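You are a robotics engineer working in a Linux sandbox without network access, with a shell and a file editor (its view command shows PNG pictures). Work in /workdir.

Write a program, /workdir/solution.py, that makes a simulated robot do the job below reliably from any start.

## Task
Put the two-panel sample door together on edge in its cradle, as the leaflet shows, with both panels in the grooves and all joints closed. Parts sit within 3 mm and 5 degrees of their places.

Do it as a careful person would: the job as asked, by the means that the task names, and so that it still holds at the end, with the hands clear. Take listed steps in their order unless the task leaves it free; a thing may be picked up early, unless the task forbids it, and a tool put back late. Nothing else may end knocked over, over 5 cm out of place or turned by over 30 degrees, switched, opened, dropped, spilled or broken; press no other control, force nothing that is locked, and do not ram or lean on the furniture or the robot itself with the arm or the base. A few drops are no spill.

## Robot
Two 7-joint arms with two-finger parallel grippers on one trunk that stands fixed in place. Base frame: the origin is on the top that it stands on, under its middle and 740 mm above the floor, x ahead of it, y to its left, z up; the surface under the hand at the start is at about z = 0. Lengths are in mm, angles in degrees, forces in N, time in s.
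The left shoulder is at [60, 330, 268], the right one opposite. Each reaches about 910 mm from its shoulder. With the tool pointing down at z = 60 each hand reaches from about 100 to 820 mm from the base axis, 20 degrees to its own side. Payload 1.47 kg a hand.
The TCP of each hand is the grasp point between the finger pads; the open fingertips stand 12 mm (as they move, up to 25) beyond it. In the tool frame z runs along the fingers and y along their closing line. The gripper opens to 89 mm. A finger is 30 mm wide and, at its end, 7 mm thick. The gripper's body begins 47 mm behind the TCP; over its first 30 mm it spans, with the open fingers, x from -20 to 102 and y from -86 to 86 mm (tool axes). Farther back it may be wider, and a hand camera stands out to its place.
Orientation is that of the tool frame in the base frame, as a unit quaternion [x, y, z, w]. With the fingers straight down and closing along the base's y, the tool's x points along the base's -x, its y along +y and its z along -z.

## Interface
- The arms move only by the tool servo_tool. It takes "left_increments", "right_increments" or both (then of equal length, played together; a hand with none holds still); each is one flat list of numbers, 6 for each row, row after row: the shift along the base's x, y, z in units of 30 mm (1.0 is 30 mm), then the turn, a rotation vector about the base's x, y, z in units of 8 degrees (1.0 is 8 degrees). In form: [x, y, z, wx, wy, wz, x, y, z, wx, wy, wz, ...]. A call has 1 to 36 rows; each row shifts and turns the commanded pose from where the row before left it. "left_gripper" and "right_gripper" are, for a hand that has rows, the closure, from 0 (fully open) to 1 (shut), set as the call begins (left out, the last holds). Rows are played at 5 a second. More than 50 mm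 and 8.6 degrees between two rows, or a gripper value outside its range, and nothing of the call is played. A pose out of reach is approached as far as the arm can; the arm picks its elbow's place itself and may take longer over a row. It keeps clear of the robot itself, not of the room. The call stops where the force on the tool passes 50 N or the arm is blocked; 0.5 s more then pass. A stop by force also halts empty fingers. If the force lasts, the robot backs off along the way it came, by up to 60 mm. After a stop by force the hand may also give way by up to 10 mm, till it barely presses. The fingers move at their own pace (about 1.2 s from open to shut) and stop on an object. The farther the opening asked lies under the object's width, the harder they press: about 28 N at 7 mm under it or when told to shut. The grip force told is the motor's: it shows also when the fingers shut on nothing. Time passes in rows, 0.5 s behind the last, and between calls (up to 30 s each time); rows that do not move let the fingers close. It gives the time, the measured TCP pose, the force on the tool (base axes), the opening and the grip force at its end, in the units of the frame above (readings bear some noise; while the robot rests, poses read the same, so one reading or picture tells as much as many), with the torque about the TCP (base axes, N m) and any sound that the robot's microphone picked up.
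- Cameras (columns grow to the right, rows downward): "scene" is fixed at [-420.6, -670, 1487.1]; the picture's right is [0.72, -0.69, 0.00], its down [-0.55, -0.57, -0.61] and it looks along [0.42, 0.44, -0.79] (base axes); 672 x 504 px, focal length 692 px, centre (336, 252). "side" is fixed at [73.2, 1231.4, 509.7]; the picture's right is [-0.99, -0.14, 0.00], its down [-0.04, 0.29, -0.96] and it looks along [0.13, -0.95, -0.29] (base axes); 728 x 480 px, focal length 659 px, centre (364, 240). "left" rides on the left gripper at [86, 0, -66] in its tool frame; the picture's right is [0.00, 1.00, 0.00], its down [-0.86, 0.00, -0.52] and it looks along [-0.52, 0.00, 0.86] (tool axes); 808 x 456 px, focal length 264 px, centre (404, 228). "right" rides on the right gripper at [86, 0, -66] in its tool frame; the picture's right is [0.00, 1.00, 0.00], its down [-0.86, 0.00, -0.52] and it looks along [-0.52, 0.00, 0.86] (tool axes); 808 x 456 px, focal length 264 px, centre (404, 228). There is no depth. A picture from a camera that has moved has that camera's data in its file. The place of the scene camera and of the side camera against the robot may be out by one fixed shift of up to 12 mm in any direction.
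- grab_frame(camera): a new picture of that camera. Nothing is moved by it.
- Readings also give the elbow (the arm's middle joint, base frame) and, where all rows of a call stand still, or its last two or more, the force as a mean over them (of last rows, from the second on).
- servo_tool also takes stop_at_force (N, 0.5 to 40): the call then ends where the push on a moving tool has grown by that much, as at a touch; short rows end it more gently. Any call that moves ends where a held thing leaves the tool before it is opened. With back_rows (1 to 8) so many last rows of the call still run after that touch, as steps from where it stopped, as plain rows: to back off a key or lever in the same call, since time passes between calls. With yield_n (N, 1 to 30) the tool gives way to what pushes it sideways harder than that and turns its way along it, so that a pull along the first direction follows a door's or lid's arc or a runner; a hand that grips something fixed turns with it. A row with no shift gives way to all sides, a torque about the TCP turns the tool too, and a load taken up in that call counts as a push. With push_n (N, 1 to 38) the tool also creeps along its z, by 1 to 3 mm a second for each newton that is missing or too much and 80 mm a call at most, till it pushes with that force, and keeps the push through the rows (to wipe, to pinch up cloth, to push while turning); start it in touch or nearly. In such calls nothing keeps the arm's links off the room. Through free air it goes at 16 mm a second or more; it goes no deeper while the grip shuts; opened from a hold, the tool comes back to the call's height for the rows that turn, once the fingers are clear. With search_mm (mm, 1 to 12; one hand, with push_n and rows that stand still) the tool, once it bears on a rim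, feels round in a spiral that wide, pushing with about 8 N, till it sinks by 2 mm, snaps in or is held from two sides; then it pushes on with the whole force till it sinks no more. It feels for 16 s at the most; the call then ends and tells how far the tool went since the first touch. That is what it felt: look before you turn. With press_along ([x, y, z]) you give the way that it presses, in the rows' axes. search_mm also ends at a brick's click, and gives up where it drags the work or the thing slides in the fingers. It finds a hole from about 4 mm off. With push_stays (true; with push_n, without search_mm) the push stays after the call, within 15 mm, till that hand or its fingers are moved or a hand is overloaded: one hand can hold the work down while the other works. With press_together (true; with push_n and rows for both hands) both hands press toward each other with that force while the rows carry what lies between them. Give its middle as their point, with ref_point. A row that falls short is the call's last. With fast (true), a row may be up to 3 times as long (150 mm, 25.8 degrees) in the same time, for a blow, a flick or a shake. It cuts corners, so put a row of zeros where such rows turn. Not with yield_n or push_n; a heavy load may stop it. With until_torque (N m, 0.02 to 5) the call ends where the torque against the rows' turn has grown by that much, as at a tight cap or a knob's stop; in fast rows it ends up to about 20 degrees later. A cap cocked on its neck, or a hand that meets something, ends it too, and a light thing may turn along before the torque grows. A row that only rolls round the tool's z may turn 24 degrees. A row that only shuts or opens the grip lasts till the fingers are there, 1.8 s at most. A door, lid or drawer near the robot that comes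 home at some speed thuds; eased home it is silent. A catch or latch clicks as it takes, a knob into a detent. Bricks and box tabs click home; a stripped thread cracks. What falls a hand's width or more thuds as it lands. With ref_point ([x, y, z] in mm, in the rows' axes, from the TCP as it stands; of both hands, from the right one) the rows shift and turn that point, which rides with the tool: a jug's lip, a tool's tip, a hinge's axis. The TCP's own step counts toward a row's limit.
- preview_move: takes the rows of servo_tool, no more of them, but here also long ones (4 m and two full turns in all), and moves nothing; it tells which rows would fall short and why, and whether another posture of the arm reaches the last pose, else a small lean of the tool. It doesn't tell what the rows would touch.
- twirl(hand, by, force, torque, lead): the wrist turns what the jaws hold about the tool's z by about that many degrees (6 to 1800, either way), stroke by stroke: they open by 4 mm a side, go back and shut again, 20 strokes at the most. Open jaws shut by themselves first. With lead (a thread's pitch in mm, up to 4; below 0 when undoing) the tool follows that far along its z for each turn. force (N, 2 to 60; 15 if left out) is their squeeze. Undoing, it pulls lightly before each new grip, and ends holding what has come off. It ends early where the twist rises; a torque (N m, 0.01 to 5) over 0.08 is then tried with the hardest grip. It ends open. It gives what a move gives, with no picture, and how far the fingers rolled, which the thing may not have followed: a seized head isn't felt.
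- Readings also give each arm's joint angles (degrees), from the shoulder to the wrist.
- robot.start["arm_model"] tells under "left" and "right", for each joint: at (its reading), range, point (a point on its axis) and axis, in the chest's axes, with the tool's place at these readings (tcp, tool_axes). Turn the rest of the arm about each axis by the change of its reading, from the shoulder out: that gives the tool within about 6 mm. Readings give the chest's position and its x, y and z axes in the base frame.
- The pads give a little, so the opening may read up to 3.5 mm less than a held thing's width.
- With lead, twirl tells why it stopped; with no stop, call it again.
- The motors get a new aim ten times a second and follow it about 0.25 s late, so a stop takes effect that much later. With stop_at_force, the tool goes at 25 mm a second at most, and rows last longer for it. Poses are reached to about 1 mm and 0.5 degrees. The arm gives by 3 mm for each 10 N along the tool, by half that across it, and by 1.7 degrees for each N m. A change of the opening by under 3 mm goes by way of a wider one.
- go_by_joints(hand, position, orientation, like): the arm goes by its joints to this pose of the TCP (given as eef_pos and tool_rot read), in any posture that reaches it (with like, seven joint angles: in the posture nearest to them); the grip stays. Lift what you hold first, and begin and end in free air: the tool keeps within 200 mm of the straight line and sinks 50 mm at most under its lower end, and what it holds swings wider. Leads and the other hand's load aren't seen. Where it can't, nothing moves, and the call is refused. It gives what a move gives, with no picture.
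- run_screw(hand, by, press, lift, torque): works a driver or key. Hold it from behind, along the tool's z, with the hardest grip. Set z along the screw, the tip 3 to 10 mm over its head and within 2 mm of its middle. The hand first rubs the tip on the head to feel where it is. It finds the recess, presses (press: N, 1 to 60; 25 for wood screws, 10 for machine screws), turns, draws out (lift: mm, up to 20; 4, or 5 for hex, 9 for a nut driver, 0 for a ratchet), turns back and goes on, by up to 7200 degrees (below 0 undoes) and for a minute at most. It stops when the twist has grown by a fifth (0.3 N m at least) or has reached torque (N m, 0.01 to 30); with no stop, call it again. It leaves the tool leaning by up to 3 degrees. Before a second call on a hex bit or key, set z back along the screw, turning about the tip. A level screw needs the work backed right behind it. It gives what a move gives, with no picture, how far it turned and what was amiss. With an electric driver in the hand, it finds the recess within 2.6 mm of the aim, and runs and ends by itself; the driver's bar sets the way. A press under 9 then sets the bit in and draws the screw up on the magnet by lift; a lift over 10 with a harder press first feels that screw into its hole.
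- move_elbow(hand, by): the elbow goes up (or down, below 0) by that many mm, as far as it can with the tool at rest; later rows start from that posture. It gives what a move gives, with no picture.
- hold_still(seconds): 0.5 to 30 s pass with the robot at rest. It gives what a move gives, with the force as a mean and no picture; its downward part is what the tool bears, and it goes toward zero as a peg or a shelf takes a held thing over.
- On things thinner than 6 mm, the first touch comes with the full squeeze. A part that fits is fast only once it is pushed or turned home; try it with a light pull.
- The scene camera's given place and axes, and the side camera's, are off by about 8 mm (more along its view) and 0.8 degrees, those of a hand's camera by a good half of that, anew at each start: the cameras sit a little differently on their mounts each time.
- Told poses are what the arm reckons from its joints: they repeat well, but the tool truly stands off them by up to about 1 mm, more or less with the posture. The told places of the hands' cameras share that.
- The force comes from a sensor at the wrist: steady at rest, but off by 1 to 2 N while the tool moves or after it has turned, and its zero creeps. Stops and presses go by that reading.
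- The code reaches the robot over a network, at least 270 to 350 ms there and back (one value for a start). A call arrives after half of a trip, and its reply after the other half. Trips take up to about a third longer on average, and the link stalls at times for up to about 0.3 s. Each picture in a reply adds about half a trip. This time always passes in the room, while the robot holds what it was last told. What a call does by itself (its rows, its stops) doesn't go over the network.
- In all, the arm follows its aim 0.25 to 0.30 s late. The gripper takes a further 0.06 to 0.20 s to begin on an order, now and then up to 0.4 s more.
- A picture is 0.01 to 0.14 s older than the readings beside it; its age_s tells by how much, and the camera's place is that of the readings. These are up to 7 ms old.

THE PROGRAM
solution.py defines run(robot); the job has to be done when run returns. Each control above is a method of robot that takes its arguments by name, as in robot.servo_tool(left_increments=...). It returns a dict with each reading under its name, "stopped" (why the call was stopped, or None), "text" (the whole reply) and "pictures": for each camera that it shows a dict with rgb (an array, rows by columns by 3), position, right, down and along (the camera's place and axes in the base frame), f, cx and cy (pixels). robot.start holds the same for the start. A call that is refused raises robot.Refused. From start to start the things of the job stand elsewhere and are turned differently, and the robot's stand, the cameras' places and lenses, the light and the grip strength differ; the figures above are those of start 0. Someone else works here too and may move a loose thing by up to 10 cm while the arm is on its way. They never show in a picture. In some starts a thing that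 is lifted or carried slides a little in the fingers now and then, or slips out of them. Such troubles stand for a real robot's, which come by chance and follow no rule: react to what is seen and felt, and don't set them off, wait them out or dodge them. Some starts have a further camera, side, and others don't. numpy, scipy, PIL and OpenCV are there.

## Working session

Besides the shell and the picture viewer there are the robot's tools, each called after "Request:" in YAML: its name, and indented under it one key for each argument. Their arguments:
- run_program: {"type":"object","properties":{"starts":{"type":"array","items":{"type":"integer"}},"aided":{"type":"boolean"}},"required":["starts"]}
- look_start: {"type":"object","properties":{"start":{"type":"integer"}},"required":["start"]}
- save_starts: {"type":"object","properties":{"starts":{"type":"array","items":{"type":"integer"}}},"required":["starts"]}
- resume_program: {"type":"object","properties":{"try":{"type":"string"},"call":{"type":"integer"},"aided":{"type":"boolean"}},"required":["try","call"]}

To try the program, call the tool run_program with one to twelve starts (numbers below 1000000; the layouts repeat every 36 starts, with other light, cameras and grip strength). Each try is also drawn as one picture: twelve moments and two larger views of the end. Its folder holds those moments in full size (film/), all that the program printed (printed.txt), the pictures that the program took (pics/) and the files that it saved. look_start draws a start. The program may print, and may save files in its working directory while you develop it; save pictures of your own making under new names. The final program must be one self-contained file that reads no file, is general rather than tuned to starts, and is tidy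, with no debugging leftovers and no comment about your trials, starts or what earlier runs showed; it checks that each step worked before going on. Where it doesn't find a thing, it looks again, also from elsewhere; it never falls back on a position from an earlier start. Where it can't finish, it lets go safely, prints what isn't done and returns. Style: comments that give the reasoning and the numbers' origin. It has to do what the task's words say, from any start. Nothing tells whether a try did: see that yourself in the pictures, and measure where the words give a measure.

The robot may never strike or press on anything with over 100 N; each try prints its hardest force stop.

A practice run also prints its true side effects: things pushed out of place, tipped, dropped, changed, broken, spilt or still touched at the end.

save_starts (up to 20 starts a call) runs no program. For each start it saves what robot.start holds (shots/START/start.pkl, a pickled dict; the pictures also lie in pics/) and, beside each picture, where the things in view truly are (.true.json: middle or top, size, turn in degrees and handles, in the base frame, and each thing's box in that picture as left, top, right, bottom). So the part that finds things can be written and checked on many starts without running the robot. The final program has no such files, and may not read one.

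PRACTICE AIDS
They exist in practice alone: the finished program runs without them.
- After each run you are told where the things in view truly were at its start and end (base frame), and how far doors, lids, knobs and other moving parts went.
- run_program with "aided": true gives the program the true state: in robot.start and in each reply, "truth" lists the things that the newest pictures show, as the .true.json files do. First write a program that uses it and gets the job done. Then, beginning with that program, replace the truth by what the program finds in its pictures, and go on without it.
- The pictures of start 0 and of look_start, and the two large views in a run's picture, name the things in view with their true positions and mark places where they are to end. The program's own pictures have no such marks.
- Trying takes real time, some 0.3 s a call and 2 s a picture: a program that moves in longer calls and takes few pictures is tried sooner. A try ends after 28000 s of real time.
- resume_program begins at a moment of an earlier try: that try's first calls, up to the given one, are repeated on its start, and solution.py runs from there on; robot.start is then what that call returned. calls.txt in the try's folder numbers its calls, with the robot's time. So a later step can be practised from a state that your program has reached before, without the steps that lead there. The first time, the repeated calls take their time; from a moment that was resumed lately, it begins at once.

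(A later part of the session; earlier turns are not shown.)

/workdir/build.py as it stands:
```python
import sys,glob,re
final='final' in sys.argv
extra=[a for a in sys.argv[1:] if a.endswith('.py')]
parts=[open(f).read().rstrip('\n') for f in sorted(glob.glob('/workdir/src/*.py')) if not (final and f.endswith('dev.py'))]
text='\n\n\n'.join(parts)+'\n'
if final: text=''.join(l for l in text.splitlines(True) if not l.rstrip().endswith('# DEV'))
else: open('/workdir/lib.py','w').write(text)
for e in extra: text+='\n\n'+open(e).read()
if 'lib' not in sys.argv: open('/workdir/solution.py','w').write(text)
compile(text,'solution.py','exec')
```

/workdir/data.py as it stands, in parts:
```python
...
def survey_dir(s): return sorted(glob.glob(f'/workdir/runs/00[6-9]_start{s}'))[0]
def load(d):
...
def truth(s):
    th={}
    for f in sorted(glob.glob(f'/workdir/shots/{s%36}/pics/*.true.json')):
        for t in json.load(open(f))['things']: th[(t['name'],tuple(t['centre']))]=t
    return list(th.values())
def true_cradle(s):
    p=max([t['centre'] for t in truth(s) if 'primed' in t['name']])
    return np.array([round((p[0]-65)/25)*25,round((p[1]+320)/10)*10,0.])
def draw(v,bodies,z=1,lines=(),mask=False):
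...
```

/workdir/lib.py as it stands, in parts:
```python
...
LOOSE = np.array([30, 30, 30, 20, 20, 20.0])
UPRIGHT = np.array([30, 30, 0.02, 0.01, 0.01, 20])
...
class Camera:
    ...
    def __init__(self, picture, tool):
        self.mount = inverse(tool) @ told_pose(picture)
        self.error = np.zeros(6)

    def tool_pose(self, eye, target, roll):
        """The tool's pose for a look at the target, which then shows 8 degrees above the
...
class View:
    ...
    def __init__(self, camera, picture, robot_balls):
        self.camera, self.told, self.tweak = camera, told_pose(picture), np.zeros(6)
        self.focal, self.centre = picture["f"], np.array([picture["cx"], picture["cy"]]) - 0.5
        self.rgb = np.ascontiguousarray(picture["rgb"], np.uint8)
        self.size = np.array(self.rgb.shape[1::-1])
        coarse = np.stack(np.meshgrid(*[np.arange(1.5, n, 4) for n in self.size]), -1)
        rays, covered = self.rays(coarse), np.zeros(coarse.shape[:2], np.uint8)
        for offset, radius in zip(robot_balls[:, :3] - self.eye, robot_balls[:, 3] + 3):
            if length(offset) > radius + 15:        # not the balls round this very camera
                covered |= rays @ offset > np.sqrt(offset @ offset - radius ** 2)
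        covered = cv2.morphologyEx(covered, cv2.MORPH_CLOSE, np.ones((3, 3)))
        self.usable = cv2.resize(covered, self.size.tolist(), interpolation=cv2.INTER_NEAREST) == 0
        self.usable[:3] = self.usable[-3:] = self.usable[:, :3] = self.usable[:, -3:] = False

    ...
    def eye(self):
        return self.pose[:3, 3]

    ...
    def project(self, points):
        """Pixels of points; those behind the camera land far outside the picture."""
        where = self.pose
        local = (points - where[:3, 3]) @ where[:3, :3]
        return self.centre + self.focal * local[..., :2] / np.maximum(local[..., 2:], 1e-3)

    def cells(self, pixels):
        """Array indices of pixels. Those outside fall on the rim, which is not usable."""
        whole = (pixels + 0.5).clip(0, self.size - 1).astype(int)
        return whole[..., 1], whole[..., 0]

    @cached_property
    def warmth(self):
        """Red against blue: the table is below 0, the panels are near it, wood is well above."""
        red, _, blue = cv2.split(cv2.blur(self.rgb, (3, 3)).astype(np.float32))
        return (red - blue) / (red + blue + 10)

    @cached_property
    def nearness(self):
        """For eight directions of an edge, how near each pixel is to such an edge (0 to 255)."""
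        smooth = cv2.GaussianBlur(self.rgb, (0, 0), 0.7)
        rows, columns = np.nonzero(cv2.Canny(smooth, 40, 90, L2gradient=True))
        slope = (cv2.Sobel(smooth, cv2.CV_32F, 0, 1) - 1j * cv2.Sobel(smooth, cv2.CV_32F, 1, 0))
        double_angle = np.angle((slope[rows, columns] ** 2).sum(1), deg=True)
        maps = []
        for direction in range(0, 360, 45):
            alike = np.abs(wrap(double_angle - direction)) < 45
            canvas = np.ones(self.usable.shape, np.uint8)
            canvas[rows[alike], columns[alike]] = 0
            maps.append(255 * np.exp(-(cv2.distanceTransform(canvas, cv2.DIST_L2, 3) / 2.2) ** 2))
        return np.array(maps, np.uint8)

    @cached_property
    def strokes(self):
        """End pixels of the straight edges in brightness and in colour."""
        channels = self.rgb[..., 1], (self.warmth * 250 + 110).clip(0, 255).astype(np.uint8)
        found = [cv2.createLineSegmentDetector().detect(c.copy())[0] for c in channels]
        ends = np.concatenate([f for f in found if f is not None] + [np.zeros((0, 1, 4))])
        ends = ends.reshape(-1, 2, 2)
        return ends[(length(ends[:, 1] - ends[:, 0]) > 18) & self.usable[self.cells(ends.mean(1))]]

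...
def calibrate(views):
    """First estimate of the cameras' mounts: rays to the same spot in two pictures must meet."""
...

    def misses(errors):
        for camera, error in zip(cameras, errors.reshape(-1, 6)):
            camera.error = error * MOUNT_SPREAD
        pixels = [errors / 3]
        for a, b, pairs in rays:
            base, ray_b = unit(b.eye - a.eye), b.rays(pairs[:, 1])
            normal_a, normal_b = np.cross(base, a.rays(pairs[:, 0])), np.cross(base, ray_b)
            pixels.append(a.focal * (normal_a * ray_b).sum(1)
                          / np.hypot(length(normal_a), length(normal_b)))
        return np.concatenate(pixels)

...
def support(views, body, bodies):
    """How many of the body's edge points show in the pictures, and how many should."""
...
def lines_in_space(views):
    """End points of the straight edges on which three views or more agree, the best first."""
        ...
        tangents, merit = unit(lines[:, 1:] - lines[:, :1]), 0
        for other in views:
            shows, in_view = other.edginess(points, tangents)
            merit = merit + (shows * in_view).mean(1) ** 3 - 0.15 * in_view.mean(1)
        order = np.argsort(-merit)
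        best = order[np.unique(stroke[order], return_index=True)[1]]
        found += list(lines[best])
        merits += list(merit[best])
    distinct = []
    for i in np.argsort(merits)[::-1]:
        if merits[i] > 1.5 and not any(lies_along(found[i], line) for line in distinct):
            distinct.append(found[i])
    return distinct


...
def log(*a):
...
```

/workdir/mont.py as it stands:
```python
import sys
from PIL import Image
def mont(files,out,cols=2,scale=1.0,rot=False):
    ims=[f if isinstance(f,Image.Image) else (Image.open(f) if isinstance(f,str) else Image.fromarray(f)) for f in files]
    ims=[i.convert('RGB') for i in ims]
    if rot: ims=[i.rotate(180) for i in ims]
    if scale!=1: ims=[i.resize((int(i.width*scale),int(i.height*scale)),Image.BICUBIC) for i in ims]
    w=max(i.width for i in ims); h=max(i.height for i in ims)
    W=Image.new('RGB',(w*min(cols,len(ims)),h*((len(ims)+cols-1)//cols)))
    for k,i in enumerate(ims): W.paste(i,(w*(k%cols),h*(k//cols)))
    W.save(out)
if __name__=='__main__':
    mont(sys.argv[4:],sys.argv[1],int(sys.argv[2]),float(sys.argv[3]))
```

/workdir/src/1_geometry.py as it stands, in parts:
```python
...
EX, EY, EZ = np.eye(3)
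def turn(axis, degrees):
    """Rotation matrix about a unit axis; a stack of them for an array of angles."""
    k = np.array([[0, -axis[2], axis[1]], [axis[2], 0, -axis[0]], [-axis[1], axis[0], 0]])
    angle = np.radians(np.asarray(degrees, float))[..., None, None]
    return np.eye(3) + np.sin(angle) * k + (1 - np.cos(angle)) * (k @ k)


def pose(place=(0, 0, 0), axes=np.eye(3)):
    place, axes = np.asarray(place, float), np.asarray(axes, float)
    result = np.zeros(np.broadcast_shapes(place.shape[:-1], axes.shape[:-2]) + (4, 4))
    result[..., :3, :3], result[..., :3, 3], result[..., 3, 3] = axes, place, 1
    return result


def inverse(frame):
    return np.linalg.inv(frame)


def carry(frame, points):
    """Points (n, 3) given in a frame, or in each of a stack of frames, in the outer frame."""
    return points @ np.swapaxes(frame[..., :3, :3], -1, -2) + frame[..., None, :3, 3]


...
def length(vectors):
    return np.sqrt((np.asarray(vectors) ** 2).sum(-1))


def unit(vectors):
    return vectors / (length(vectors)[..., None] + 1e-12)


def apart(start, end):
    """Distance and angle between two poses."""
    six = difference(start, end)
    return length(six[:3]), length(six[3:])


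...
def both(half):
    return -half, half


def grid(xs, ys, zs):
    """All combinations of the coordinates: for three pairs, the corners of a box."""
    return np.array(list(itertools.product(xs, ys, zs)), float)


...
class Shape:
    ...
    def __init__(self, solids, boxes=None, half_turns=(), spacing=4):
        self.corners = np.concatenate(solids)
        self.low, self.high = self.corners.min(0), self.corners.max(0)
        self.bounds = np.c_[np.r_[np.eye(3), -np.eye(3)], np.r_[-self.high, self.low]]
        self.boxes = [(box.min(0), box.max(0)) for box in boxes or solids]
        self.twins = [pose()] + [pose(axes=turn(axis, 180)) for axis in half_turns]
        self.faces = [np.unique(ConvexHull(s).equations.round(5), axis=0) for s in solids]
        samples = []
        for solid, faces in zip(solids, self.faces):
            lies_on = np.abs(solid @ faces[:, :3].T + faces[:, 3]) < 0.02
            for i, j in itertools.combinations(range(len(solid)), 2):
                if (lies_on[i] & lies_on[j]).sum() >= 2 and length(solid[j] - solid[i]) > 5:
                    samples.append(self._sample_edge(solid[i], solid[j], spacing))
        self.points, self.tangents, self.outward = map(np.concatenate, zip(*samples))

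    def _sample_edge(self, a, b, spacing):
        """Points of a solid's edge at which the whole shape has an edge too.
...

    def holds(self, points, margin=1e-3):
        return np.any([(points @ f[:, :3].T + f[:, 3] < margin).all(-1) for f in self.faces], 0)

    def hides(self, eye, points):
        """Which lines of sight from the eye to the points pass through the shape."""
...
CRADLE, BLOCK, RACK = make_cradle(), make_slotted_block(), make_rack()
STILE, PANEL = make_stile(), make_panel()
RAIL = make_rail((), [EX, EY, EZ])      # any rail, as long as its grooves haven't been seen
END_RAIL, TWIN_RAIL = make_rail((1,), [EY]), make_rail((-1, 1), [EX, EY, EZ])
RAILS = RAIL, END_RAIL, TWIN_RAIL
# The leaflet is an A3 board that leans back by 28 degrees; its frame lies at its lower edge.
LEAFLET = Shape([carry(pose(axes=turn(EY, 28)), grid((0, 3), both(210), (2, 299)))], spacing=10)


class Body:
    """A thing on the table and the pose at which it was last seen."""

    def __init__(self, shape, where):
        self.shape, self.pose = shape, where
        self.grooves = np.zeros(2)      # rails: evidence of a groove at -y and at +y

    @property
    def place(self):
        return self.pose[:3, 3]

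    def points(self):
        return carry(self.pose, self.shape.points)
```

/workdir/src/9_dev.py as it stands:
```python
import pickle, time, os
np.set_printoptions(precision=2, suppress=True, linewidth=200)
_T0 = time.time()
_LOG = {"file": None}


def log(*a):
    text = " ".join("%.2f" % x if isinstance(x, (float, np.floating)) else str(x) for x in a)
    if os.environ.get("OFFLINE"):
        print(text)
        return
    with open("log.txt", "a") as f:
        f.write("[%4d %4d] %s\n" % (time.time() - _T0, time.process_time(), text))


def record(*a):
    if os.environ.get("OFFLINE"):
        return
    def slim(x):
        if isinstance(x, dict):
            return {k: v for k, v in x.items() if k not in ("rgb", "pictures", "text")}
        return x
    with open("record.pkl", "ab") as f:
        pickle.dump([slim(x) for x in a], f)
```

View /workdir/v/a.png

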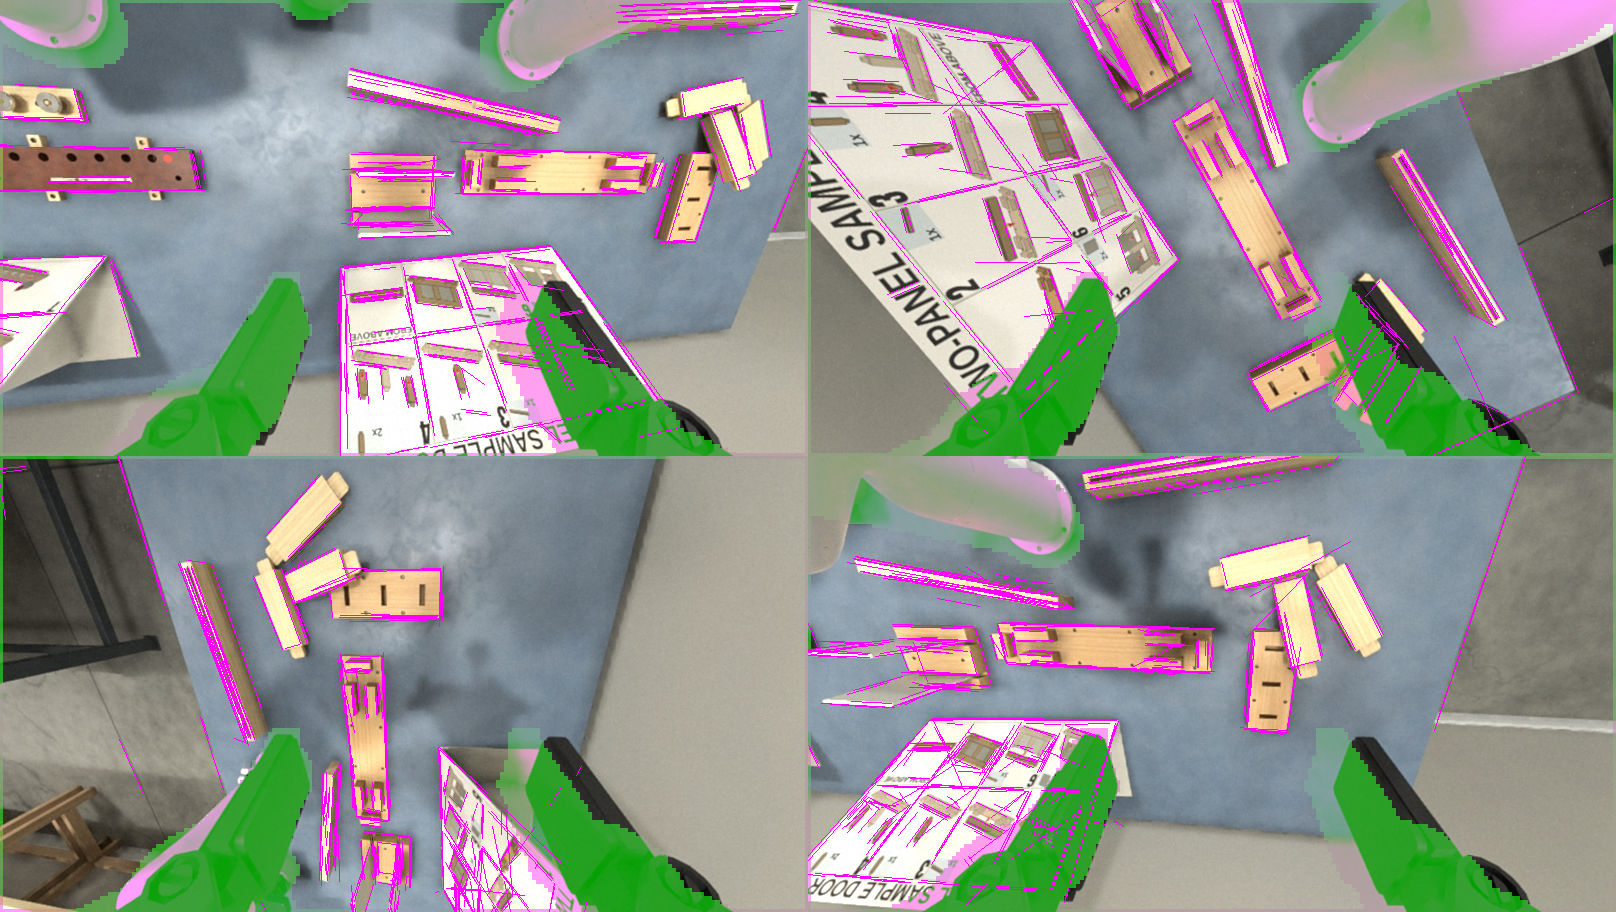

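```bash
cd /workdir && cat > t3.py <<'E'
from data import *
for s in range(0,36,2):
    cams,views,R=load(survey_dir(s)); T=truth(s); c=true_cradle(s)
    P={'table':c+grid((-150,120,250),(150,400,500),[0]),'cradle':c+grid([0],(-40,0,40),[12]),'rail':np.array([np.add(t['centre'],(0,0,9)) for t in T if 'rail' in t['name']]),'panel':np.array([np.add(t['centre'],(0,0,30)) for t in T if 'primed' in t['name']])}
    for h in cams:
        o=''
        for k,p in P.items():
            w=[];b=[]
            for v in views:
                if v.hand!=h or (k=='panel' and (abs(v.eye[0]-p[:,0]).min()<80 or abs(v.eye[1]-p[0,1])>500)): continue
                ce=v.cells(v.project(p)); u=v.usable[ce]; w+=list(v.warmth[ce][u]); b+=list(v.rgb[ce][u][:,0])
            if w: o+=' %s %5.2f %5.2f %5.2f r%3d |'%(k[0],*np.percentile(w,(15,50,85)),np.median(b))
        print('%2d'%s,h[0],o)
E
python3 t3.py
```

```text
 0 l  t -0.14 -0.12 -0.06 r108 | c  0.19  0.21  0.22 r235 | r  0.16  0.17  0.22 r209 | p  0.03  0.03  0.06 r141 |
 0 r  t -0.11 -0.09 -0.01 r 73 | c  0.25  0.26  0.27 r173 | r  0.20  0.21  0.27 r170 | p  0.08  0.08  0.13 r 92 |
 2 l  t -0.08 -0.05  0.18 r124 | c  0.22  0.24  0.25 r239 | r  0.15  0.19  0.23 r214 | p  0.07  0.08  0.09 r151 |
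 2 r  t -0.10 -0.07  0.20 r129 | c  0.21  0.23  0.26 r242 | r  0.14  0.20  0.21 r237 | p  0.06  0.08  0.12 r140 |
 4 l  t -0.08 -0.07 -0.03 r112 | c  0.25  0.28  0.29 r237 | r  0.19  0.22  0.23 r241 | p  0.09  0.09  0.09 r146 |
 4 r  t -0.08 -0.08 -0.04 r109 | c  0.26  0.27  0.28 r224 | r  0.18  0.20  0.22 r235 | p  0.07  0.09  0.13 r135 |
 6 l  t -0.15 -0.12 -0.09 r126 | c  0.13  0.16  0.21 r239 | r  0.08  0.09  0.12 r248 |
 6 r  t -0.11 -0.09 -0.05 r106 | c  0.24  0.25  0.27 r224 | r  0.19  0.20  0.20 r226 | p  0.04  0.08  0.12 r132 |
 8 l  t -0.11 -0.09  0.10 r130 | c  0.16  0.18  0.21 r249 | r  0.10  0.14  0.20 r239 |
 8 r  t -0.12 -0.10  0.15 r120 | c  0.20  0.21  0.23 r245 | r  0.13  0.15  0.18 r235 | p  0.04  0.07  0.10 r146 |
10 l  t -0.10 -0.08  0.08 r145 | c  0.17  0.18  0.25 r252 | r  0.08  0.10  0.20 r255 | p  0.08  0.09  0.11 r168 |
10 r  t -0.11 -0.03  0.14 r127 | c  0.20  0.21  0.23 r255 | r  0.12  0.15  0.18 r254 | p  0.04  0.07  0.10 r149 |
12 l  t -0.10 -0.09  0.18 r114 | c  0.22  0.23  0.26 r237 | r  0.15  0.19  0.20 r234 | p  0.07  0.08  0.10 r142 |
12 r  t -0.01  0.04  0.20 r 74 | c  0.26  0.27  0.29 r218 | r  0.08  0.20  0.22 r214 | p  0.09  0.09  0.10 r137 |
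14 l  t -0.10 -0.08 -0.05 r130 | c  0.14  0.15  0.23 r219 | r  0.05  0.10  0.17 r222 |
14 r  t -0.09 -0.08 -0.03 r118 | c  0.24  0.26  0.27 r243 | r  0.18  0.20  0.22 r247 | p  0.05  0.07  0.12 r133 |
16 l  t -0.09 -0.07  0.11 r140 | c  0.09  0.19  0.21 r244 | r  0.10  0.12  0.19 r252 | p  0.00  0.02  0.04 r196 |
16 r  t -0.11 -0.08  0.17 r105 | c  0.23  0.25  0.26 r200 | r  0.15  0.17  0.18 r210 | p  0.03  0.07  0.12 r106 |
18 l  t -0.10 -0.09 -0.06 r114 | c  0.22  0.24  0.26 r229 | r  0.15  0.18  0.21 r240 | p  0.04  0.05  0.05 r139 |
18 r  t -0.10 -0.09 -0.07 r 87 | c  0.26  0.28  0.28 r194 | r  0.21  0.22  0.22 r206 | p  0.06  0.08  0.13 r101 |
20 l  t -0.12 -0.10 -0.07 r110 | c  0.22  0.23  0.24 r231 | r  0.16  0.17  0.19 r230 | p  0.09  0.10  0.12 r132 |
20 r  t -0.13 -0.12 -0.11 r135 | c  0.15  0.18  0.20 r255 | r  0.06  0.09  0.13 r254 | p  0.01  0.05  0.10 r161 |
22 l  t -0.06 -0.05  0.16 r131 | c  0.20  0.22  0.26 r254 | r  0.17  0.22  0.24 r250 | p  0.09  0.09  0.10 r152 |
22 r  t -0.05 -0.03  0.27 r 94 | c  0.30  0.31  0.32 r216 | r  0.25  0.26  0.27 r208 | p  0.12  0.15  0.20 r125 |
24 l  t -0.08 -0.07 -0.05 r121 | c  0.21  0.23  0.26 r232 | r  0.14  0.16  0.20 r234 | p  0.08  0.09  0.13 r139 |
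24 r  t -0.06 -0.04  0.07 r121 | c  0.22  0.26  0.27 r242 | r  0.17  0.19  0.20 r242 | p  0.08  0.11  0.16 r132 |
26 l  t -0.19 -0.17 -0.07 r108 | c  0.12  0.16  0.16 r229 | r  0.07  0.09  0.11 r233 |
26 r  t -0.21 -0.19 -0.16 r 96 | c  0.15  0.17  0.18 r222 | r  0.10  0.11  0.12 r220 | p -0.03  0.01  0.03 r119 |
28 l  t -0.10 -0.08 -0.06 r130 | c  0.19  0.20  0.27 r252 | r  0.09  0.13  0.17 r254 | p  0.08  0.10  0.11 r165 |
28 r  t -0.09 -0.09 -0.06 r107 | c  0.26  0.27  0.27 r235 | r  0.19  0.19  0.20 r221 | p  0.13  0.13  0.13 r134 |
30 l  t -0.12 -0.10 -0.08 r114 | c  0.18  0.22  0.23 r249 | r  0.14  0.16  0.19 r244 | p  0.03  0.04  0.05 r148 |
30 r  t -0.15 -0.14 -0.12 r 91 | c  0.22  0.23  0.24 r206 | r  0.15  0.17  0.18 r213 | p  0.01  0.04  0.08 r117 |
32 l  t -0.06 -0.04  0.24 r116 | c  0.27  0.29  0.31 r223 | r  0.20  0.23  0.25 r227 | p  0.10  0.12  0.15 r122 |
32 r  t -0.02 -0.01  0.22 r 99 | c  0.31  0.33  0.34 r218 | r  0.23  0.25  0.28 r234 | p  0.15  0.16  0.19 r118 |
34 l  t -0.11 -0.10 -0.07 r112 | c  0.23  0.24  0.25 r233 | r  0.19  0.19  0.21 r225 | p  0.03  0.04  0.04 r121 |
34 r  t -0.13 -0.12 -0.10 r 93 | c  0.23  0.24  0.25 r214 | r  0.18  0.20  0.20 r208 | p  0.02  0.05  0.10 r115 |
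```

```bash
cd /workdir && python3 - <<'E'
s=open('src/1_geometry.py').read()
s=s.replace('''        samples = []
        for solid, faces in zip(solids, self.faces):
            lies_on = np.abs(solid @ faces[:, :3].T + faces[:, 3]) < 0.02
            for i, j in itertools.combinations(range(len(solid)), 2):
                if (lies_on[i] & lies_on[j]).sum() >= 2 and length(solid[j] - solid[i]) > 5:
                    samples.append(self._sample_edge(solid[i], solid[j], spacing))
        self.points''','''        self.edges = []
        for solid, faces in zip(solids, self.faces):
            lies_on = np.abs(solid @ faces[:, :3].T + faces[:, 3]) < 0.02
            for i, j in itertools.combinations(range(len(solid)), 2):
                if (lies_on[i] & lies_on[j]).sum() >= 2 and length(solid[j] - solid[i]) > 5:
                    self.edges.append(solid[[i, j]])
        samples = [self._sample_edge(*edge, spacing) for edge in self.edges]
        self.points''')
s=s.replace('''    def holds(self, points''','''    @cached_property
    def ridges(self):
        """The long outer edges, once for each direction that a half turn doesn't repeat."""
        hull, kept = np.unique(ConvexHull(self.corners).equations.round(5), axis=0), []
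        for edge in self.edges + [edge[::-1] for edge in self.edges]:
            outer = (np.abs(edge @ hull[:, :3].T + hull[:, 3]) < 0.02).all(0).sum() >= 2
            if outer and length(edge[1] - edge[0]) > 100 and not any(
                    length(carry(twin, edge) - old).max() < 5 for twin in self.twins for old in kept):
                kept.append(edge)
        return kept

    @cached_property
    def sketch(self):
        """For quick tries: 70 of the edge points, their tangents, and a table of which of them
        show from each of 9 x 9 x 9 directions."""
        index = np.linspace(0, len(self.points) - 1, 70).astype(int)
        lifted = (self.points + 0.2 * self.outward)[index]
        eyes = 5000 * unit(grid(*[range(-4, 5)] * 3))
        shows = np.array([~self.hides(eye, lifted) for eye in eyes])
        return self.points[index], self.tangents[index], shows

    def holds(self, points''')
open('src/1_geometry.py','w').write(s)

s=open('src/2_vision.py').read()
a=s.index("        coarse = np.stack(");b=s.index("    @property\n    def pose")
s=s[:a]+"        self.robot_balls = robot_balls\n\n"+s[b:]
s=s.replace('''    @cached_property
    def warmth(self):
        """Red against blue: the table is below 0, the panels are near it, wood is well above."""''','''    @cached_property
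    def usable(self):
        """The pixels that the robot doesn't cover, less a rim."""
        coarse = np.stack(np.meshgrid(*[np.arange(1.5, n, 4) for n in self.size]), -1)
        rays, covered = self.rays(coarse), np.zeros(coarse.shape[:2], np.uint8)
        for offset, radius in zip(self.robot_balls[:, :3] - self.eye, self.robot_balls[:, 3] + 2):
            if length(offset) > radius + 15:        # not the balls round this very camera
                covered |= rays @ offset > np.sqrt(offset @ offset - radius ** 2)
        covered = cv2.morphologyEx(covered, cv2.MORPH_CLOSE, np.ones((3, 3)))
        return np.pad(cv2.resize(covered, self.size.tolist())[3:-3, 3:-3] == 0, 3)

    @cached_property
    def warmth(self):
        """Red against blue, which tells the kit from the blue table in light and shade alike."""''')
s=s.replace("        self.error = np.zeros(6)\n\n    def tool_pose","        self.error, self.table_warmth = np.zeros(6), 0\n\n    def tool_pose")
s=s.replace('''    misses(errors)


def fit''','''    misses(errors)
    for camera in cameras:
        # The table is the bluest thing in view, whatever the camera's colour cast.
        camera.table_warmth = np.median([np.percentile(view.warmth, 15)
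                                         for view in views if view.camera is camera])
    for view in views:
        del view.usable     # it was drawn for the uncorrected camera


def fit''')
a=s.index("    distinct = []\n    for i in np.argsort(merits)")
s=s[:a]+'''    lines, merits = np.reshape(found, (-1, 2, 3)), np.array(merits)
    order = np.argsort(-merits * np.sqrt(length(lines[:, 1] - lines[:, 0])))
    lines, distinct = lines[order][merits[order] > 1.4], []
    while len(lines):
        distinct.append(lines[0])
        way = lines[0, 1] - lines[0, 0]
        lines = lines[(length(np.cross(lines - lines[0, 0], unit(way))).max(1) > 4)
                      | (length((lines - lines[0]).mean(1)) > length(way) / 2)]
    return np.reshape(distinct, (-1, 2, 3))


def coloured_like(views, shape, points):
    """For sets of points in space, the share of their sightings that has the shape's colour.

    Against the table, wood is warmer by 0.17 to 0.38, primer and paper by 0.12 to 0.24.
    """
    least, most = (0.08, 0.29) if shape in (PANEL, LEAFLET) else (0.13, 1)
    fitting = seen = 0
    for view in views:
        cells = view.cells(view.project(points))
        warmth, usable = view.warmth[cells] - view.camera.table_warmth, view.usable[cells]
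        fitting = fitting + (usable & (warmth > least) & (warmth < most)).sum(-1)
        seen = seen + usable.sum(-1)
    return fitting / np.maximum(seen, 2 * points.shape[-2])


def poses_along(shape, line):
    """Poses in which one of the shape's ridges runs along a line, in steps of about 7 mm."""
    def frame(ends):
        way = unit(ends[1] - ends[0])
        side = unit(np.cross(EZ + 1e-6 * EX, way))
        return pose(ends[0], np.c_[way, side, np.cross(way, side)])

    rolls = np.arange(0, 360, 3 if shape is PANEL else 9)
    if shape in FIXTURES:
        level = np.c_[line[:, :2], [line[:, 2].mean()] * 2]
        line, rolls = level, rolls[:int(length(level - line).max() < 3)]
    found = [np.zeros((0, 4, 4))]
    for ridge in shape.ridges:
        whole, seen = length(ridge[1] - ridge[0]), length(line[1] - line[0])
        if 0.25 * whole < seen < whole + 10:
            slides = np.linspace(3, seen - whole - 3, int((whole - seen + 10) / 7) + 2)
            steps = pose(slides[:, None, None] * EX, turn(EX, rolls)).reshape(-1, 4, 4)
            found.append(frame(line) @ steps @ inverse(frame(ridge)))
    found = np.concatenate(found)
    if shape in FIXTURES:
        found = found[np.abs(found[:, 2, 3]) < 7]
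        found[:, 2, 3] = 0
    return found


def likeness(views, shape, poses):
    """Quick scores of a stack of poses: the share of the sketch that lies on edges."""
    points, tangents, shows = shape.sketch
    points, tangents = carry(poses, points), tangents @ np.swapaxes(poses[:, :3, :3], 1, 2)
    shown = expected = 0
    for view in views:
        cell = (4 * unit(view.eye - points) @ poses[:, :3, :3] + 4.5).astype(int) @ (81, 9, 1)
        edginess, in_view = view.edginess(points, tangents)
        in_view &= shows[cell, np.arange(points.shape[1])]
        shown, expected = shown + (edginess * in_view).sum(1), expected + in_view.sum(1)
    return shown / (expected + 20)


def sunk(body, bodies):
    """Whether a body would reach into the table or another body by more than a fit's error."""
    points = body.points()
    return points[:, 2].min() < -3 or any(
        ((local > low + 2.5) & (local < high - 2.5)).all(1).sum() > 1
        for other in bodies if other is not body
        for a, b in ((body, other), (other, body))
        for local in [carry(inverse(b.pose) @ a.pose, np.r_[a.shape.points, a.shape.points * 0.5])]
        for low, high in b.shape.boxes)


def find(views, lines, shape, bodies, most=1):
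    """Up to `most` bodies of a shape that aren't among the known ones, the surest first."""
    core = grid(*np.linspace(shape.low, shape.high, 5)[[1, 3]].T)
    if shape is LEAFLET:
        core = shape.corners * 0.5 + shape.corners.mean(0) * 0.5
    spread = UPRIGHT if shape in FIXTURES else LOOSE
    points = np.linspace(lines[:, 0], lines[:, 1], 5, axis=1)
    fresh = coloured_like(views, shape, points) > 0.15
    for body in bodies:
        fresh &= ~body.shape.holds(carry(inverse(body.pose), points), 1.5).all(1)
    tries = []
    for line in lines[fresh]:
        poses = poses_along(shape, line)
        poses = poses[carry(poses, shape.corners)[..., 2].min(1) > -6]
        for body in bodies:
            local = carry(inverse(body.pose) @ poses, core)
            poses = poses[~body.shape.holds(local).any(1)]
        poses = poses[coloured_like(views, shape, carry(poses, core)) > 0.65]
        if len(poses):
            scores = likeness(views, shape, poses)
            tries += [(scores[i], poses[i]) for i in np.argsort(-scores)[:3]]
    tries.sort(key=lambda entry: -entry[0])
    fitted, seen = [], []
    for score, where in tries:
        if len(fitted) == 10 + 8 * most or score < 0.3:
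            break
        if any(max(apart(where @ twin, old)) < 5 for twin in shape.twins for old in seen):
            continue
        body = Body(shape, where)
        for reaches in ((4, 3, 2), (2, 1.5, 1.5)):
            fit(views, {body: spread}, bodies, reaches)
        seen += [where, body.pose]
        fitted.append(body)
    found = []
    while fitted and len(found) < most:
        counts = np.array([support(views, body, bodies + found) for body in fitted])
        shares = counts[:, 0] / (counts[:, 1] + 100)
        shares *= [not sunk(body, bodies + found) for body in fitted]
        log("   find", len(tries), np.sort(shares)[::-1][:5], fitted[shares.argmax()].place) if VERBOSE else None  # DEV
        if shares.max() < 0.4:
            break
        found.append(fitted.pop(shares.argmax()))
        found[-1].share = shares.max()  # DEV
    return found
'''
open('src/2_vision.py','w').write(s)
s=open('src/1_geometry.py').read()
s=s.replace("spacing=10)\n","spacing=10)\nFIXTURES = CRADLE, BLOCK, RACK, LEAFLET\n")
open('src/1_geometry.py','w').write(s)
open('src/9_dev.py','a').write('''

VERBOSE = False
NAMES = {CRADLE: "cradle", BLOCK: "block", RACK: "rack", LEAFLET: "leaflet", STILE: "stile", PANEL: "panel", RAIL: "rail", END_RAIL: "endrail", TWIN_RAIL: "twin"}
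''')
E
python3 build.py lib && cat > t2.py <<'E'
from data import *
import lib; lib.VERBOSE=True
for s in (28,):
    cams,views,R=load(survey_dir(s)); calibrate(views)
    t=time.time(); L=lines_in_space(views); print('lines',time.time()-t,len(L))
    B=[]
    for sh,n in ((LEAFLET,2),(CRADLE,1),(RACK,1),(BLOCK,1),(STILE,2),(PANEL,2),(RAIL,3)):
        t=time.time(); f=find(views,L,sh,B,n); B+=f; print(NAMES[sh],len(sh.ridges),'%.1f'%(time.time()-t),len(f))
mont([draw(views[i],B,1) for i in (1,2,4,9)],'v/a.png',2)
E
python3 t2.py
```

```text
calibrated 1084 4233 [-5.44  2.38  6.79 -0.53 -0.28 -0.59] [ 1.56  2.52 -9.84  0.25 -0.13 -0.13]
lines 1.8795220851898193 645
   find 68 [0.5  0.45 0.45 0.44 0.44] [433.09 217.31   0.01]
   find 68 [0.45 0.45 0.44 0.44 0.43] [ 196.75 1022.28    0.  ]
leaflet 8 1.4 2
   find 83 [0.76 0.66 0.65] [273.76 420.81   0.03]
cradle 4 0.9 1
   find 188 [0.6  0.51 0.44 0.35 0.34] [304.11 100.25   0.01]
rack 6 1.9 1
   find 131 [0.59 0.44 0.39 0.39 0.31] [323.38 721.65   0.01]
block 4 1.6 1
   find 507 [0.87 0.86 0.86 0.86 0.8 ] [170.83 201.17  24.48]
   find 507 [0.8  0.8  0.8  0.74 0.74] [ 15.41 606.37  25.19]
stile 4 34.2 2
   find 1216 [0.54 0.54 0.52 0.49 0.48] [269.33 100.31  81.63]
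   find 1216 [0.54 0.52 0.48 0.47 0.47] [338.49 100.37  81.5 ]
panel 4 132.3 2
   find 1301 [0.79 0.79 0.79 0.78 0.78] [135.18 694.2   16.44]
   find 1301 [0.74 0.73 0.69 0.66 0.66] [218.79 747.9   34.93]
   find 1301 [0.8  0.8  0.75 0.47 0.46] [196.69 831.23  12.21]
rail 2 21.8 3
```

View /workdir/v/a.png

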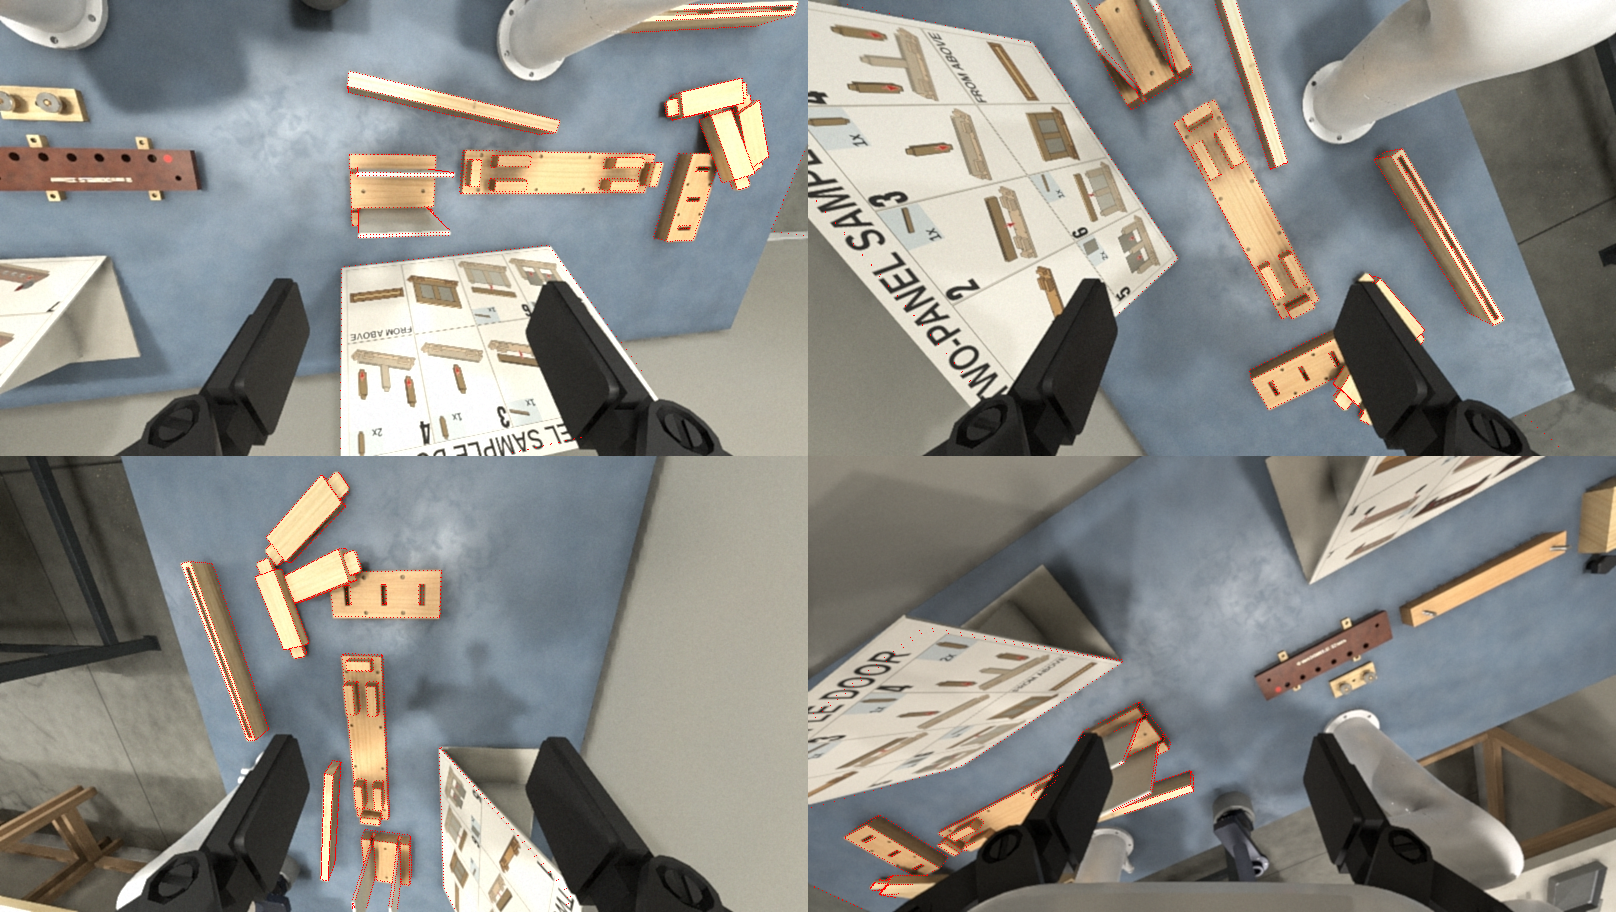

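```bash
cd /workdir && cat > t3.py <<'E'
from data import *
for s in (28,2,20):
    cams,views,R=load(survey_dir(s)); calibrate(views); c=true_cradle(s)
    B=[Body(CRADLE,pose(c)),Body(RACK,pose(c+(30,-320,0)))]
    fit(views,dict.fromkeys(B,UPRIGHT),B,(3,2,2,1.5,1.5),cameras=list(cams.values()))
    L=lines_in_space(views)
    t=[t for t in truth(s) if t['name']=='leaflet' and abs(t['centre'][1]-c[1]+250)<250][0]; print(t)
    F=pose(np.r_[t['centre'][:2],0],turn(EZ,t['yaw']+90))
    for l in L[:150]:
        q=carry(inverse(F),l)
        if length(q[1]-q[0])>150 and abs(q[:,1]).max()<240 and abs(q[:,0]).max()<110 and (abs(q[:,1]).min()>200 or q[:,2].max()<10 or q[:,2].min()>250): print(q.ravel().round(1))
E
python3 t3.py
```

```text
calibrated 1084 4233 [-5.44  2.38  6.79 -0.53 -0.28 -0.59] [ 1.56  2.52 -9.84  0.25 -0.13 -0.13]
{'name': 'leaflet', 'centre': [531.0, 223.0, 133.0], 'size': [420.0, 193.0, 265.0], 'yaw': -87.0, 'tilt': 0, 'foot_top_z': [0.0, 265.0], 'box': [209, 117, 401, 277]}
[ -97.9   30.6    4.8  -95.5 -202.4    4.4]
[-99.9 204.9   4.  -97.1 -97.5   5.7]
[-100.1  205.8    0.3  -96.2 -214.7    2.1]
[ -93.1 -210.7    8.1   34.4 -208.9  229.2]
[ 19.4 212.  208.9 -94.7 211.4  12.5]
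calibrated 911 3760 [-5.24 -1.63  3.18  0.25 -0.12 -0.06] [-4.12  0.61  5.55 -0.16  0.35  0.32]
{'name': 'leaflet', 'centre': [574.0, -203.0, 133.0], 'size': [420.0, 193.0, 265.0], 'yaw': -94.0, 'tilt': 0, 'foot_top_z': [0.0, 265.0], 'box': [223, 60, 399, 231]}
[ -98.1   84.7    5.   -98.2 -177.3    5.9]
[-97.5 196.7   3.7 -97.8  15.5   4.6]
[ -98.5  197.9    2.2  -97.4 -121.5    0.8]
calibrated 980 4387 [ 2.32 -3.42 -5.66  0.25  0.22  0.54] [-4.38  4.9   0.88 -0.29  0.06  0.01]
{'name': 'leaflet', 'centre': [588.0, 49.0, 133.0], 'size': [420.0, 193.0, 265.0], 'yaw': -99.0, 'tilt': 0, 'foot_top_z': [0.0, 265.0], 'box': [171, 90, 327, 262]}
[ -97.8  204.9    3.6  -96.5 -160.3    3.9]
[-18.7 211.  140.9 -96.9 210.7   6.2]
[ -68.1 -209.8   53.8   32.9 -209.7  227.6]
```

```bash
cd /workdir && python3 - <<'E'
s=open('src/1_geometry.py').read()
s=s.replace("leans back by 28 degrees","leans back by 30 degrees").replace("carry(pose(axes=turn(EY, 28)), grid((0, 3), both(210), (2, 299)))","carry(pose(4 * EZ, turn(EY, 30)), grid((0, 0.5), both(210), (0, 300)))")
open('src/1_geometry.py','w').write(s)
s=open('src/2_vision.py').read()
s=s.replace("if 0.25 * whole < seen < whole + 10:","if 0.3 * whole < seen < whole + 10:")
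a=s.index("def find(views")
s=s[:a]+'''def best_along(views, line, shape, bodies):
    """Quick scores and poses of the best few tries of a shape along a line."""
    middle = line.mean(0)
    views = [view for view in views if view.usable[view.cells(view.project(middle))]]
    views = sorted(views, key=lambda view: length(view.eye - middle))[:7]
    core = grid(*np.linspace(shape.low, shape.high, 5)[[1, 3]].T)
    if shape is LEAFLET:
        core = (shape.corners + shape.corners.mean(0)) / 2
    poses = poses_along(shape, line)
    poses = poses[(poses[:, 2, :3] @ shape.corners.T).min(1) + poses[:, 2, 3] > -6]
    poses = poses[coloured_like(views, shape, carry(poses, core)) > 0.65]
    for body in bodies:
        if length(body.points() - middle).min() < 200:
            poses = poses[~body.shape.holds(carry(inverse(body.pose) @ poses, core)).any(1)]
    if not len(poses):
        return []
    scores = likeness(views, shape, poses)
    return [(scores[i], poses[i]) for i in np.argsort(-scores)[:4]]


def find(views, lines, shape, bodies, most=1):
    """Up to `most` bodies of a shape that aren't among the known ones, the surest first."""
    points = np.linspace(lines[:, 0], lines[:, 1], 5, axis=1)
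    fresh = coloured_like(views, shape, points) > 0.15
    spread, tries, found = UPRIGHT if shape in FIXTURES else LOOSE, {}, []
    while len(found) < most:
        known = bodies + found
        for body in known:
            margin = 12 if body.shape is LEAFLET else 2
            fresh &= body.shape.holds(carry(inverse(body.pose), points), margin).mean(1) < 0.7
        for i in np.flatnonzero(fresh)[:40]:
            if i not in tries:
                tries[i] = best_along(views, lines[i], shape, known)
        fitted, seen = [], []
        for _, where in sorted(itertools.chain(*tries.values()), key=lambda entry: -entry[0]):
            body = Body(shape, where)
            if (any(max(apart(where @ twin, old)) < 5 for twin in shape.twins for old in seen)
                    or sunk(body, found, 5)):
                continue
            for reaches in ((4, 3, 2), (2, 1.5, 1.5)):
                fit(views, {body: spread}, known, reaches)
            seen += [where, body.pose]
            shown, expected = support(views, body, known)
            # A true pose shows 0.6 to 0.9 of its edges; of such, the one that explains most wins.
            fitted.append((-1 if sunk(body, known, 2.5) else shown - 0.48 * expected - 25, body))
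            body.share = shown / (expected + 1)  # DEV
            if len(fitted) == 10:
                break
        merit, body = max(fitted, key=lambda entry: entry[0], default=(-1, None))
        log("   find", NAMES[shape], fresh.sum(), *["%d/%.2f" % (m, b.share) for m, b in fitted]) if VERBOSE else None  # DEV
        if merit < 0:
            break
        found.append(body)
    return found
'''
s=s.replace('''def sunk(body, bodies):
    """Whether a body would reach into the table or another body by more than a fit's error."""
    points = body.points()
    return points[:, 2].min() < -3 or any(
        ((local > low + 2.5) & (local < high - 2.5)).all(1).sum() > 1''','''def sunk(body, bodies, depth):
    """Whether a body would reach that deep into the table or into another body."""
    return body.points()[:, 2].min() < -depth - 1 or any(
        (np.abs(2 * local - low - high) < np.maximum(high - low - 2 * depth, 3)).all(1).sum() > 1''')
open('src/2_vision.py','w').write(s)
E
python3 build.py lib && cat > t2.py <<'E'
from data import *
import lib; lib.VERBOSE=len(sys.argv)==2
from multiprocessing import Pool
def one(s):
    if not lib.VERBOSE: lib.log=lambda *a:None
    t0=time.time()
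    cams,views,R=load(survey_dir(s)); calibrate(views)
    L=lines_in_space(views)
    B=find(views,L,CRADLE,[])
    if not B: return '%d NO CRADLE'%s
    fit(views,dict.fromkeys(B,UPRIGHT),B,(3,2,2,1.5,1.5),cameras=list(cams.values()))
    L=lines_in_space(views); o='%2d c%s'%(s,(B[0].place-true_cradle(s))[:2].round(1)); T=truth(s)
    for sh,n,nm in ((LEAFLET,2,'leaflet'),(RACK,1,''),(STILE,2,'stile'),(BLOCK,1,''),(RAIL,3,'rail'),(PANEL,2,'primed')):
        t=time.time(); f=find(views,L,sh,B,n); B+=f
        ref=np.array([t['centre'] for t in T if nm in t['name']]) if nm else true_cradle(s)[None]+((30,-320,0) if sh is RACK else (0,300,0))
        o+=' | '+NAMES[sh][:2]+('' if len(f)==n or (sh is LEAFLET and f) else ' MISSING')
        for b in f: o+=' %d(%d)'%(length(ref-(carry(b.pose,np.array([[97,0,133.]]))[0] if sh is LEAFLET else b.place)).min(),b.share*100)
    pickle.dump(([(NAMES[b.shape],b.pose) for b in B],{h:c.error for h,c in cams.items()}),open(f'meas/found{s}.pkl','wb'))
    if lib.VERBOSE: mont([draw(views[i],B,1) for i in (1,2,8,10)],'v/a.png',2)
    return o+' %ds'%(time.time()-t0)
S=[int(a) for a in sys.argv[1:]] or range(36)
with Pool(2) as p:
    for r in p.imap(one,S): print(r,flush=True)
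E
python3 t2.py
```

```text
 0 c[ 0.5 -0.9] | le 1(86) | ra MISSING | st 1(91) 1(82) | bl 50(69) | ra MISSING 0(80) 1(86) | pa 1(62) 4(50) 18s
 1 c[-0.9 -0.7] | le 0(78) 156(52) | ra MISSING | st 1(91) 0(96) | bl 49(80) | ra 1(90) 2(92) 1(92) | pa 4(61) 4(59) 17s
 2 c[-0.8 -0. ] | le 0(86) | ra MISSING | st 0(90) 1(96) | bl 49(76) | ra 0(90) 1(89) 0(88) | pa 1(67) 2(66) 17s
 3 c[0.3 0.7] | le 1(83) | ra MISSING | st 0(89) 1(92) | bl 50(78) | ra 1(87) 0(88) 0(86) | pa 2(64) 2(59) 16s
 4 c[-0.8  0.4] | le 1(91) | ra MISSING | st 0(92) 0(90) | bl 48(80) | ra 1(89) 0(90) 1(84) | pa 1(69) 1(67) 16s
 5 c[-1.   1.1] | le 1(74) | ra MISSING | st 1(86) 1(92) | bl 49(76) | ra 1(89) 1(86) 1(81) | pa MISSING 1(56) 17s
 6 c[-1.4  0.9] | le MISSING | ra MISSING | st 1(84) 1(88) | bl 48(62) | ra 2(84) 1(82) 2(79) | pa MISSING 18(55) 17s
 7 c[-0.1 -0.3] | le 0(79) 154(65) | ra MISSING | st 0(74) 0(83) | bl 49(77) | ra 0(86) 0(89) 1(83) | pa 3(59) 61(58) 19s
 8 c[ 0.1 -0. ] | le 0(80) 163(60) | ra MISSING | st 0(91) 1(89) | bl 49(80) | ra 0(91) 0(94) 0(91) | pa 2(68) 1(72) 18s
 9 c[-0.2  0.3] | le 0(78) | ra MISSING | st 0(87) 0(89) | bl 49(74) | ra 1(89) 0(79) 1(86) | pa MISSING 62(56) 17s
10 c[ 0.  -0.2] | le 0(73) | ra MISSING | st 1(92) 0(90) | bl 49(65) | ra MISSING 0(88) 1(91) | pa 14(66) 1(63) 18s
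11 c[-0.7 -0.3] | le 1(83) | ra MISSING | st 1(88) 0(86) | bl 49(73) | ra 2(89) 1(85) 2(82) | pa MISSING 60(57) 16s
12 c[0.  0.4] | le 0(80) 847(82) | ra 0(73) | st 1(96) 1(90) | bl 49(82) | ra MISSING 0(93) 0(92) | pa 1(71) 1(72) 18s
13 c[0.2 0.2] | le 0(85) | ra MISSING | st 1(91) 0(93) | bl 49(76) | ra 0(86) 1(86) 0(88) | pa 4(54) 1(52) 16s
14 c[0.1 0.3] | le 1(79) | ra MISSING | st 1(82) 0(92) | bl 49(73) | ra 1(84) 1(85) 0(80) | pa 2(60) 1(61) 16s
15 c[-0.4 -0.5] | le 0(72) 742(75) | ra 0(64) | st 1(89) 1(81) | bl 49(76) | ra 1(85) 1(81) 0(78) | pa 2(58) 1(55) 17s
16 c[0.4 0.2] | le 0(81) | ra MISSING | st 0(92) 0(91) | bl 50(80) | ra 0(92) 1(91) 0(88) | pa 1(74) 4(65) 17s
17 c[ 0.3 -0.1] | le 0(75) | ra MISSING | st 0(86) 0(83) | bl 49(73) | ra 0(89) 1(78) 1(75) | pa 0(59) 1(51) 18s
18 c[-0.5  0.6] | le 0(81) | ra MISSING | st 0(90) 0(94) | bl 48(78) | ra 1(87) 1(87) 1(83) | pa 2(66) 3(56) 18s
19 c[-0.   0.5] | le 0(88) 157(61) | ra MISSING | st 0(92) 1(93) | bl 49(76) | ra MISSING 0(85) 0(88) | pa 1(60) 5(57) 18s
20 c[-0.9 -0.1] | le 0(86) | ra MISSING | st 1(87) 0(93) | bl 48(80) | ra 1(86) 0(87) 1(87) | pa 8(65) 5(61) 20s
21 c[-0.3  0.5] | le 0(70) 692(82) | ra 0(58) | st 0(78) 0(82) | bl 49(49) | ra 1(83) 1(77) 0(75) | pa 2(55) 1(54) 18s
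22 c[0.3 0.2] | le 0(72) | ra MISSING | st 0(89) 0(80) | bl 49(69) | ra 0(83) 0(79) 0(85) | pa MISSING 16s
23 c[-1.3  0.7] | le 1(86) | ra MISSING | st 0(86) 1(90) | bl 48(72) | ra 1(86) 1(84) 1(75) | pa MISSING 2(57) 18s
24 c[-0.3  0.5] | le 0(90) | ra 0(67) | st 0(89) 0(95) | bl 49(77) | ra MISSING 1(87) 1(90) | pa 2(61) 3(59) 17s
25 c[ 0.2 -0.6] | le 0(77) 780(70) | ra 0(71) | st 0(92) 0(97) | bl 49(71) | ra MISSING 1(83) 1(88) | pa 2(69) 2(68) 17s
26 c[-0.3  0.7] | le 0(79) | ra MISSING | st 0(83) 1(91) | bl 49(76) | ra 0(86) 0(84) 0(88) | pa 60(57) 231(56) 15s
27 c[ 0.6 -0.3] | le 1(80) | ra MISSING | st 1(80) 1(87) | bl 50(73) | ra 0(83) 1(85) 1(87) | pa MISSING 2(52) 15s
28 c[-1.1 -0. ] | le 1(82) 782(67) | ra MISSING | st 0(90) 1(83) | bl 47(75) | ra 1(86) 1(82) 1(88) | pa MISSING 62(53) 16s
29 c[ 0.7 -0. ] | le 1(74) | ra MISSING | st 1(88) 0(86) | bl 50(75) | ra 0(88) 0(87) 0(89) | pa MISSING 61(61) 16s
30 c[ 0.1 -0.5] | le 0(77) | ra MISSING | st 0(78) 0(89) | bl 49(74) | ra 1(82) 0(83) 1(86) | pa MISSING 15s
31 c[-0.1 -0.3] | le 0(87) 153(69) | ra MISSING | st 1(90) 0(94) | bl 50(66) | ra 0(92) 0(93) 1(92) | pa 1(74) 1(72) 15s
32 c[ 0.1 -0.1] | le 0(78) 797(68) | ra 0(66) | st 0(91) 0(93) | bl 50(79) | ra 0(89) 1(92) 0(86) | pa 1(66) 1(63) 17s
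33 c[-0.6  0.3] | le 0(77) 612(89) | ra 0(70) | st 0(94) 608(52) | bl 49(76) | ra 0(84) 0(92) 0(90) | pa 2(63) 8(60) 17s
34 c[-0.3 -0.6] | le 0(83) | ra MISSING | st 1(80) 0(93) | bl 48(72) | ra 1(74) 1(80) 1(79) | pa 1(63) 1(59) 16s
35 c[-0.5  0.9] | le 0(78) | ra MISSING | st 0(89) 1(85) | bl 49(65) | ra 0(87) 0(87) 1(86) | pa 3(62) 1(57) 15s
```

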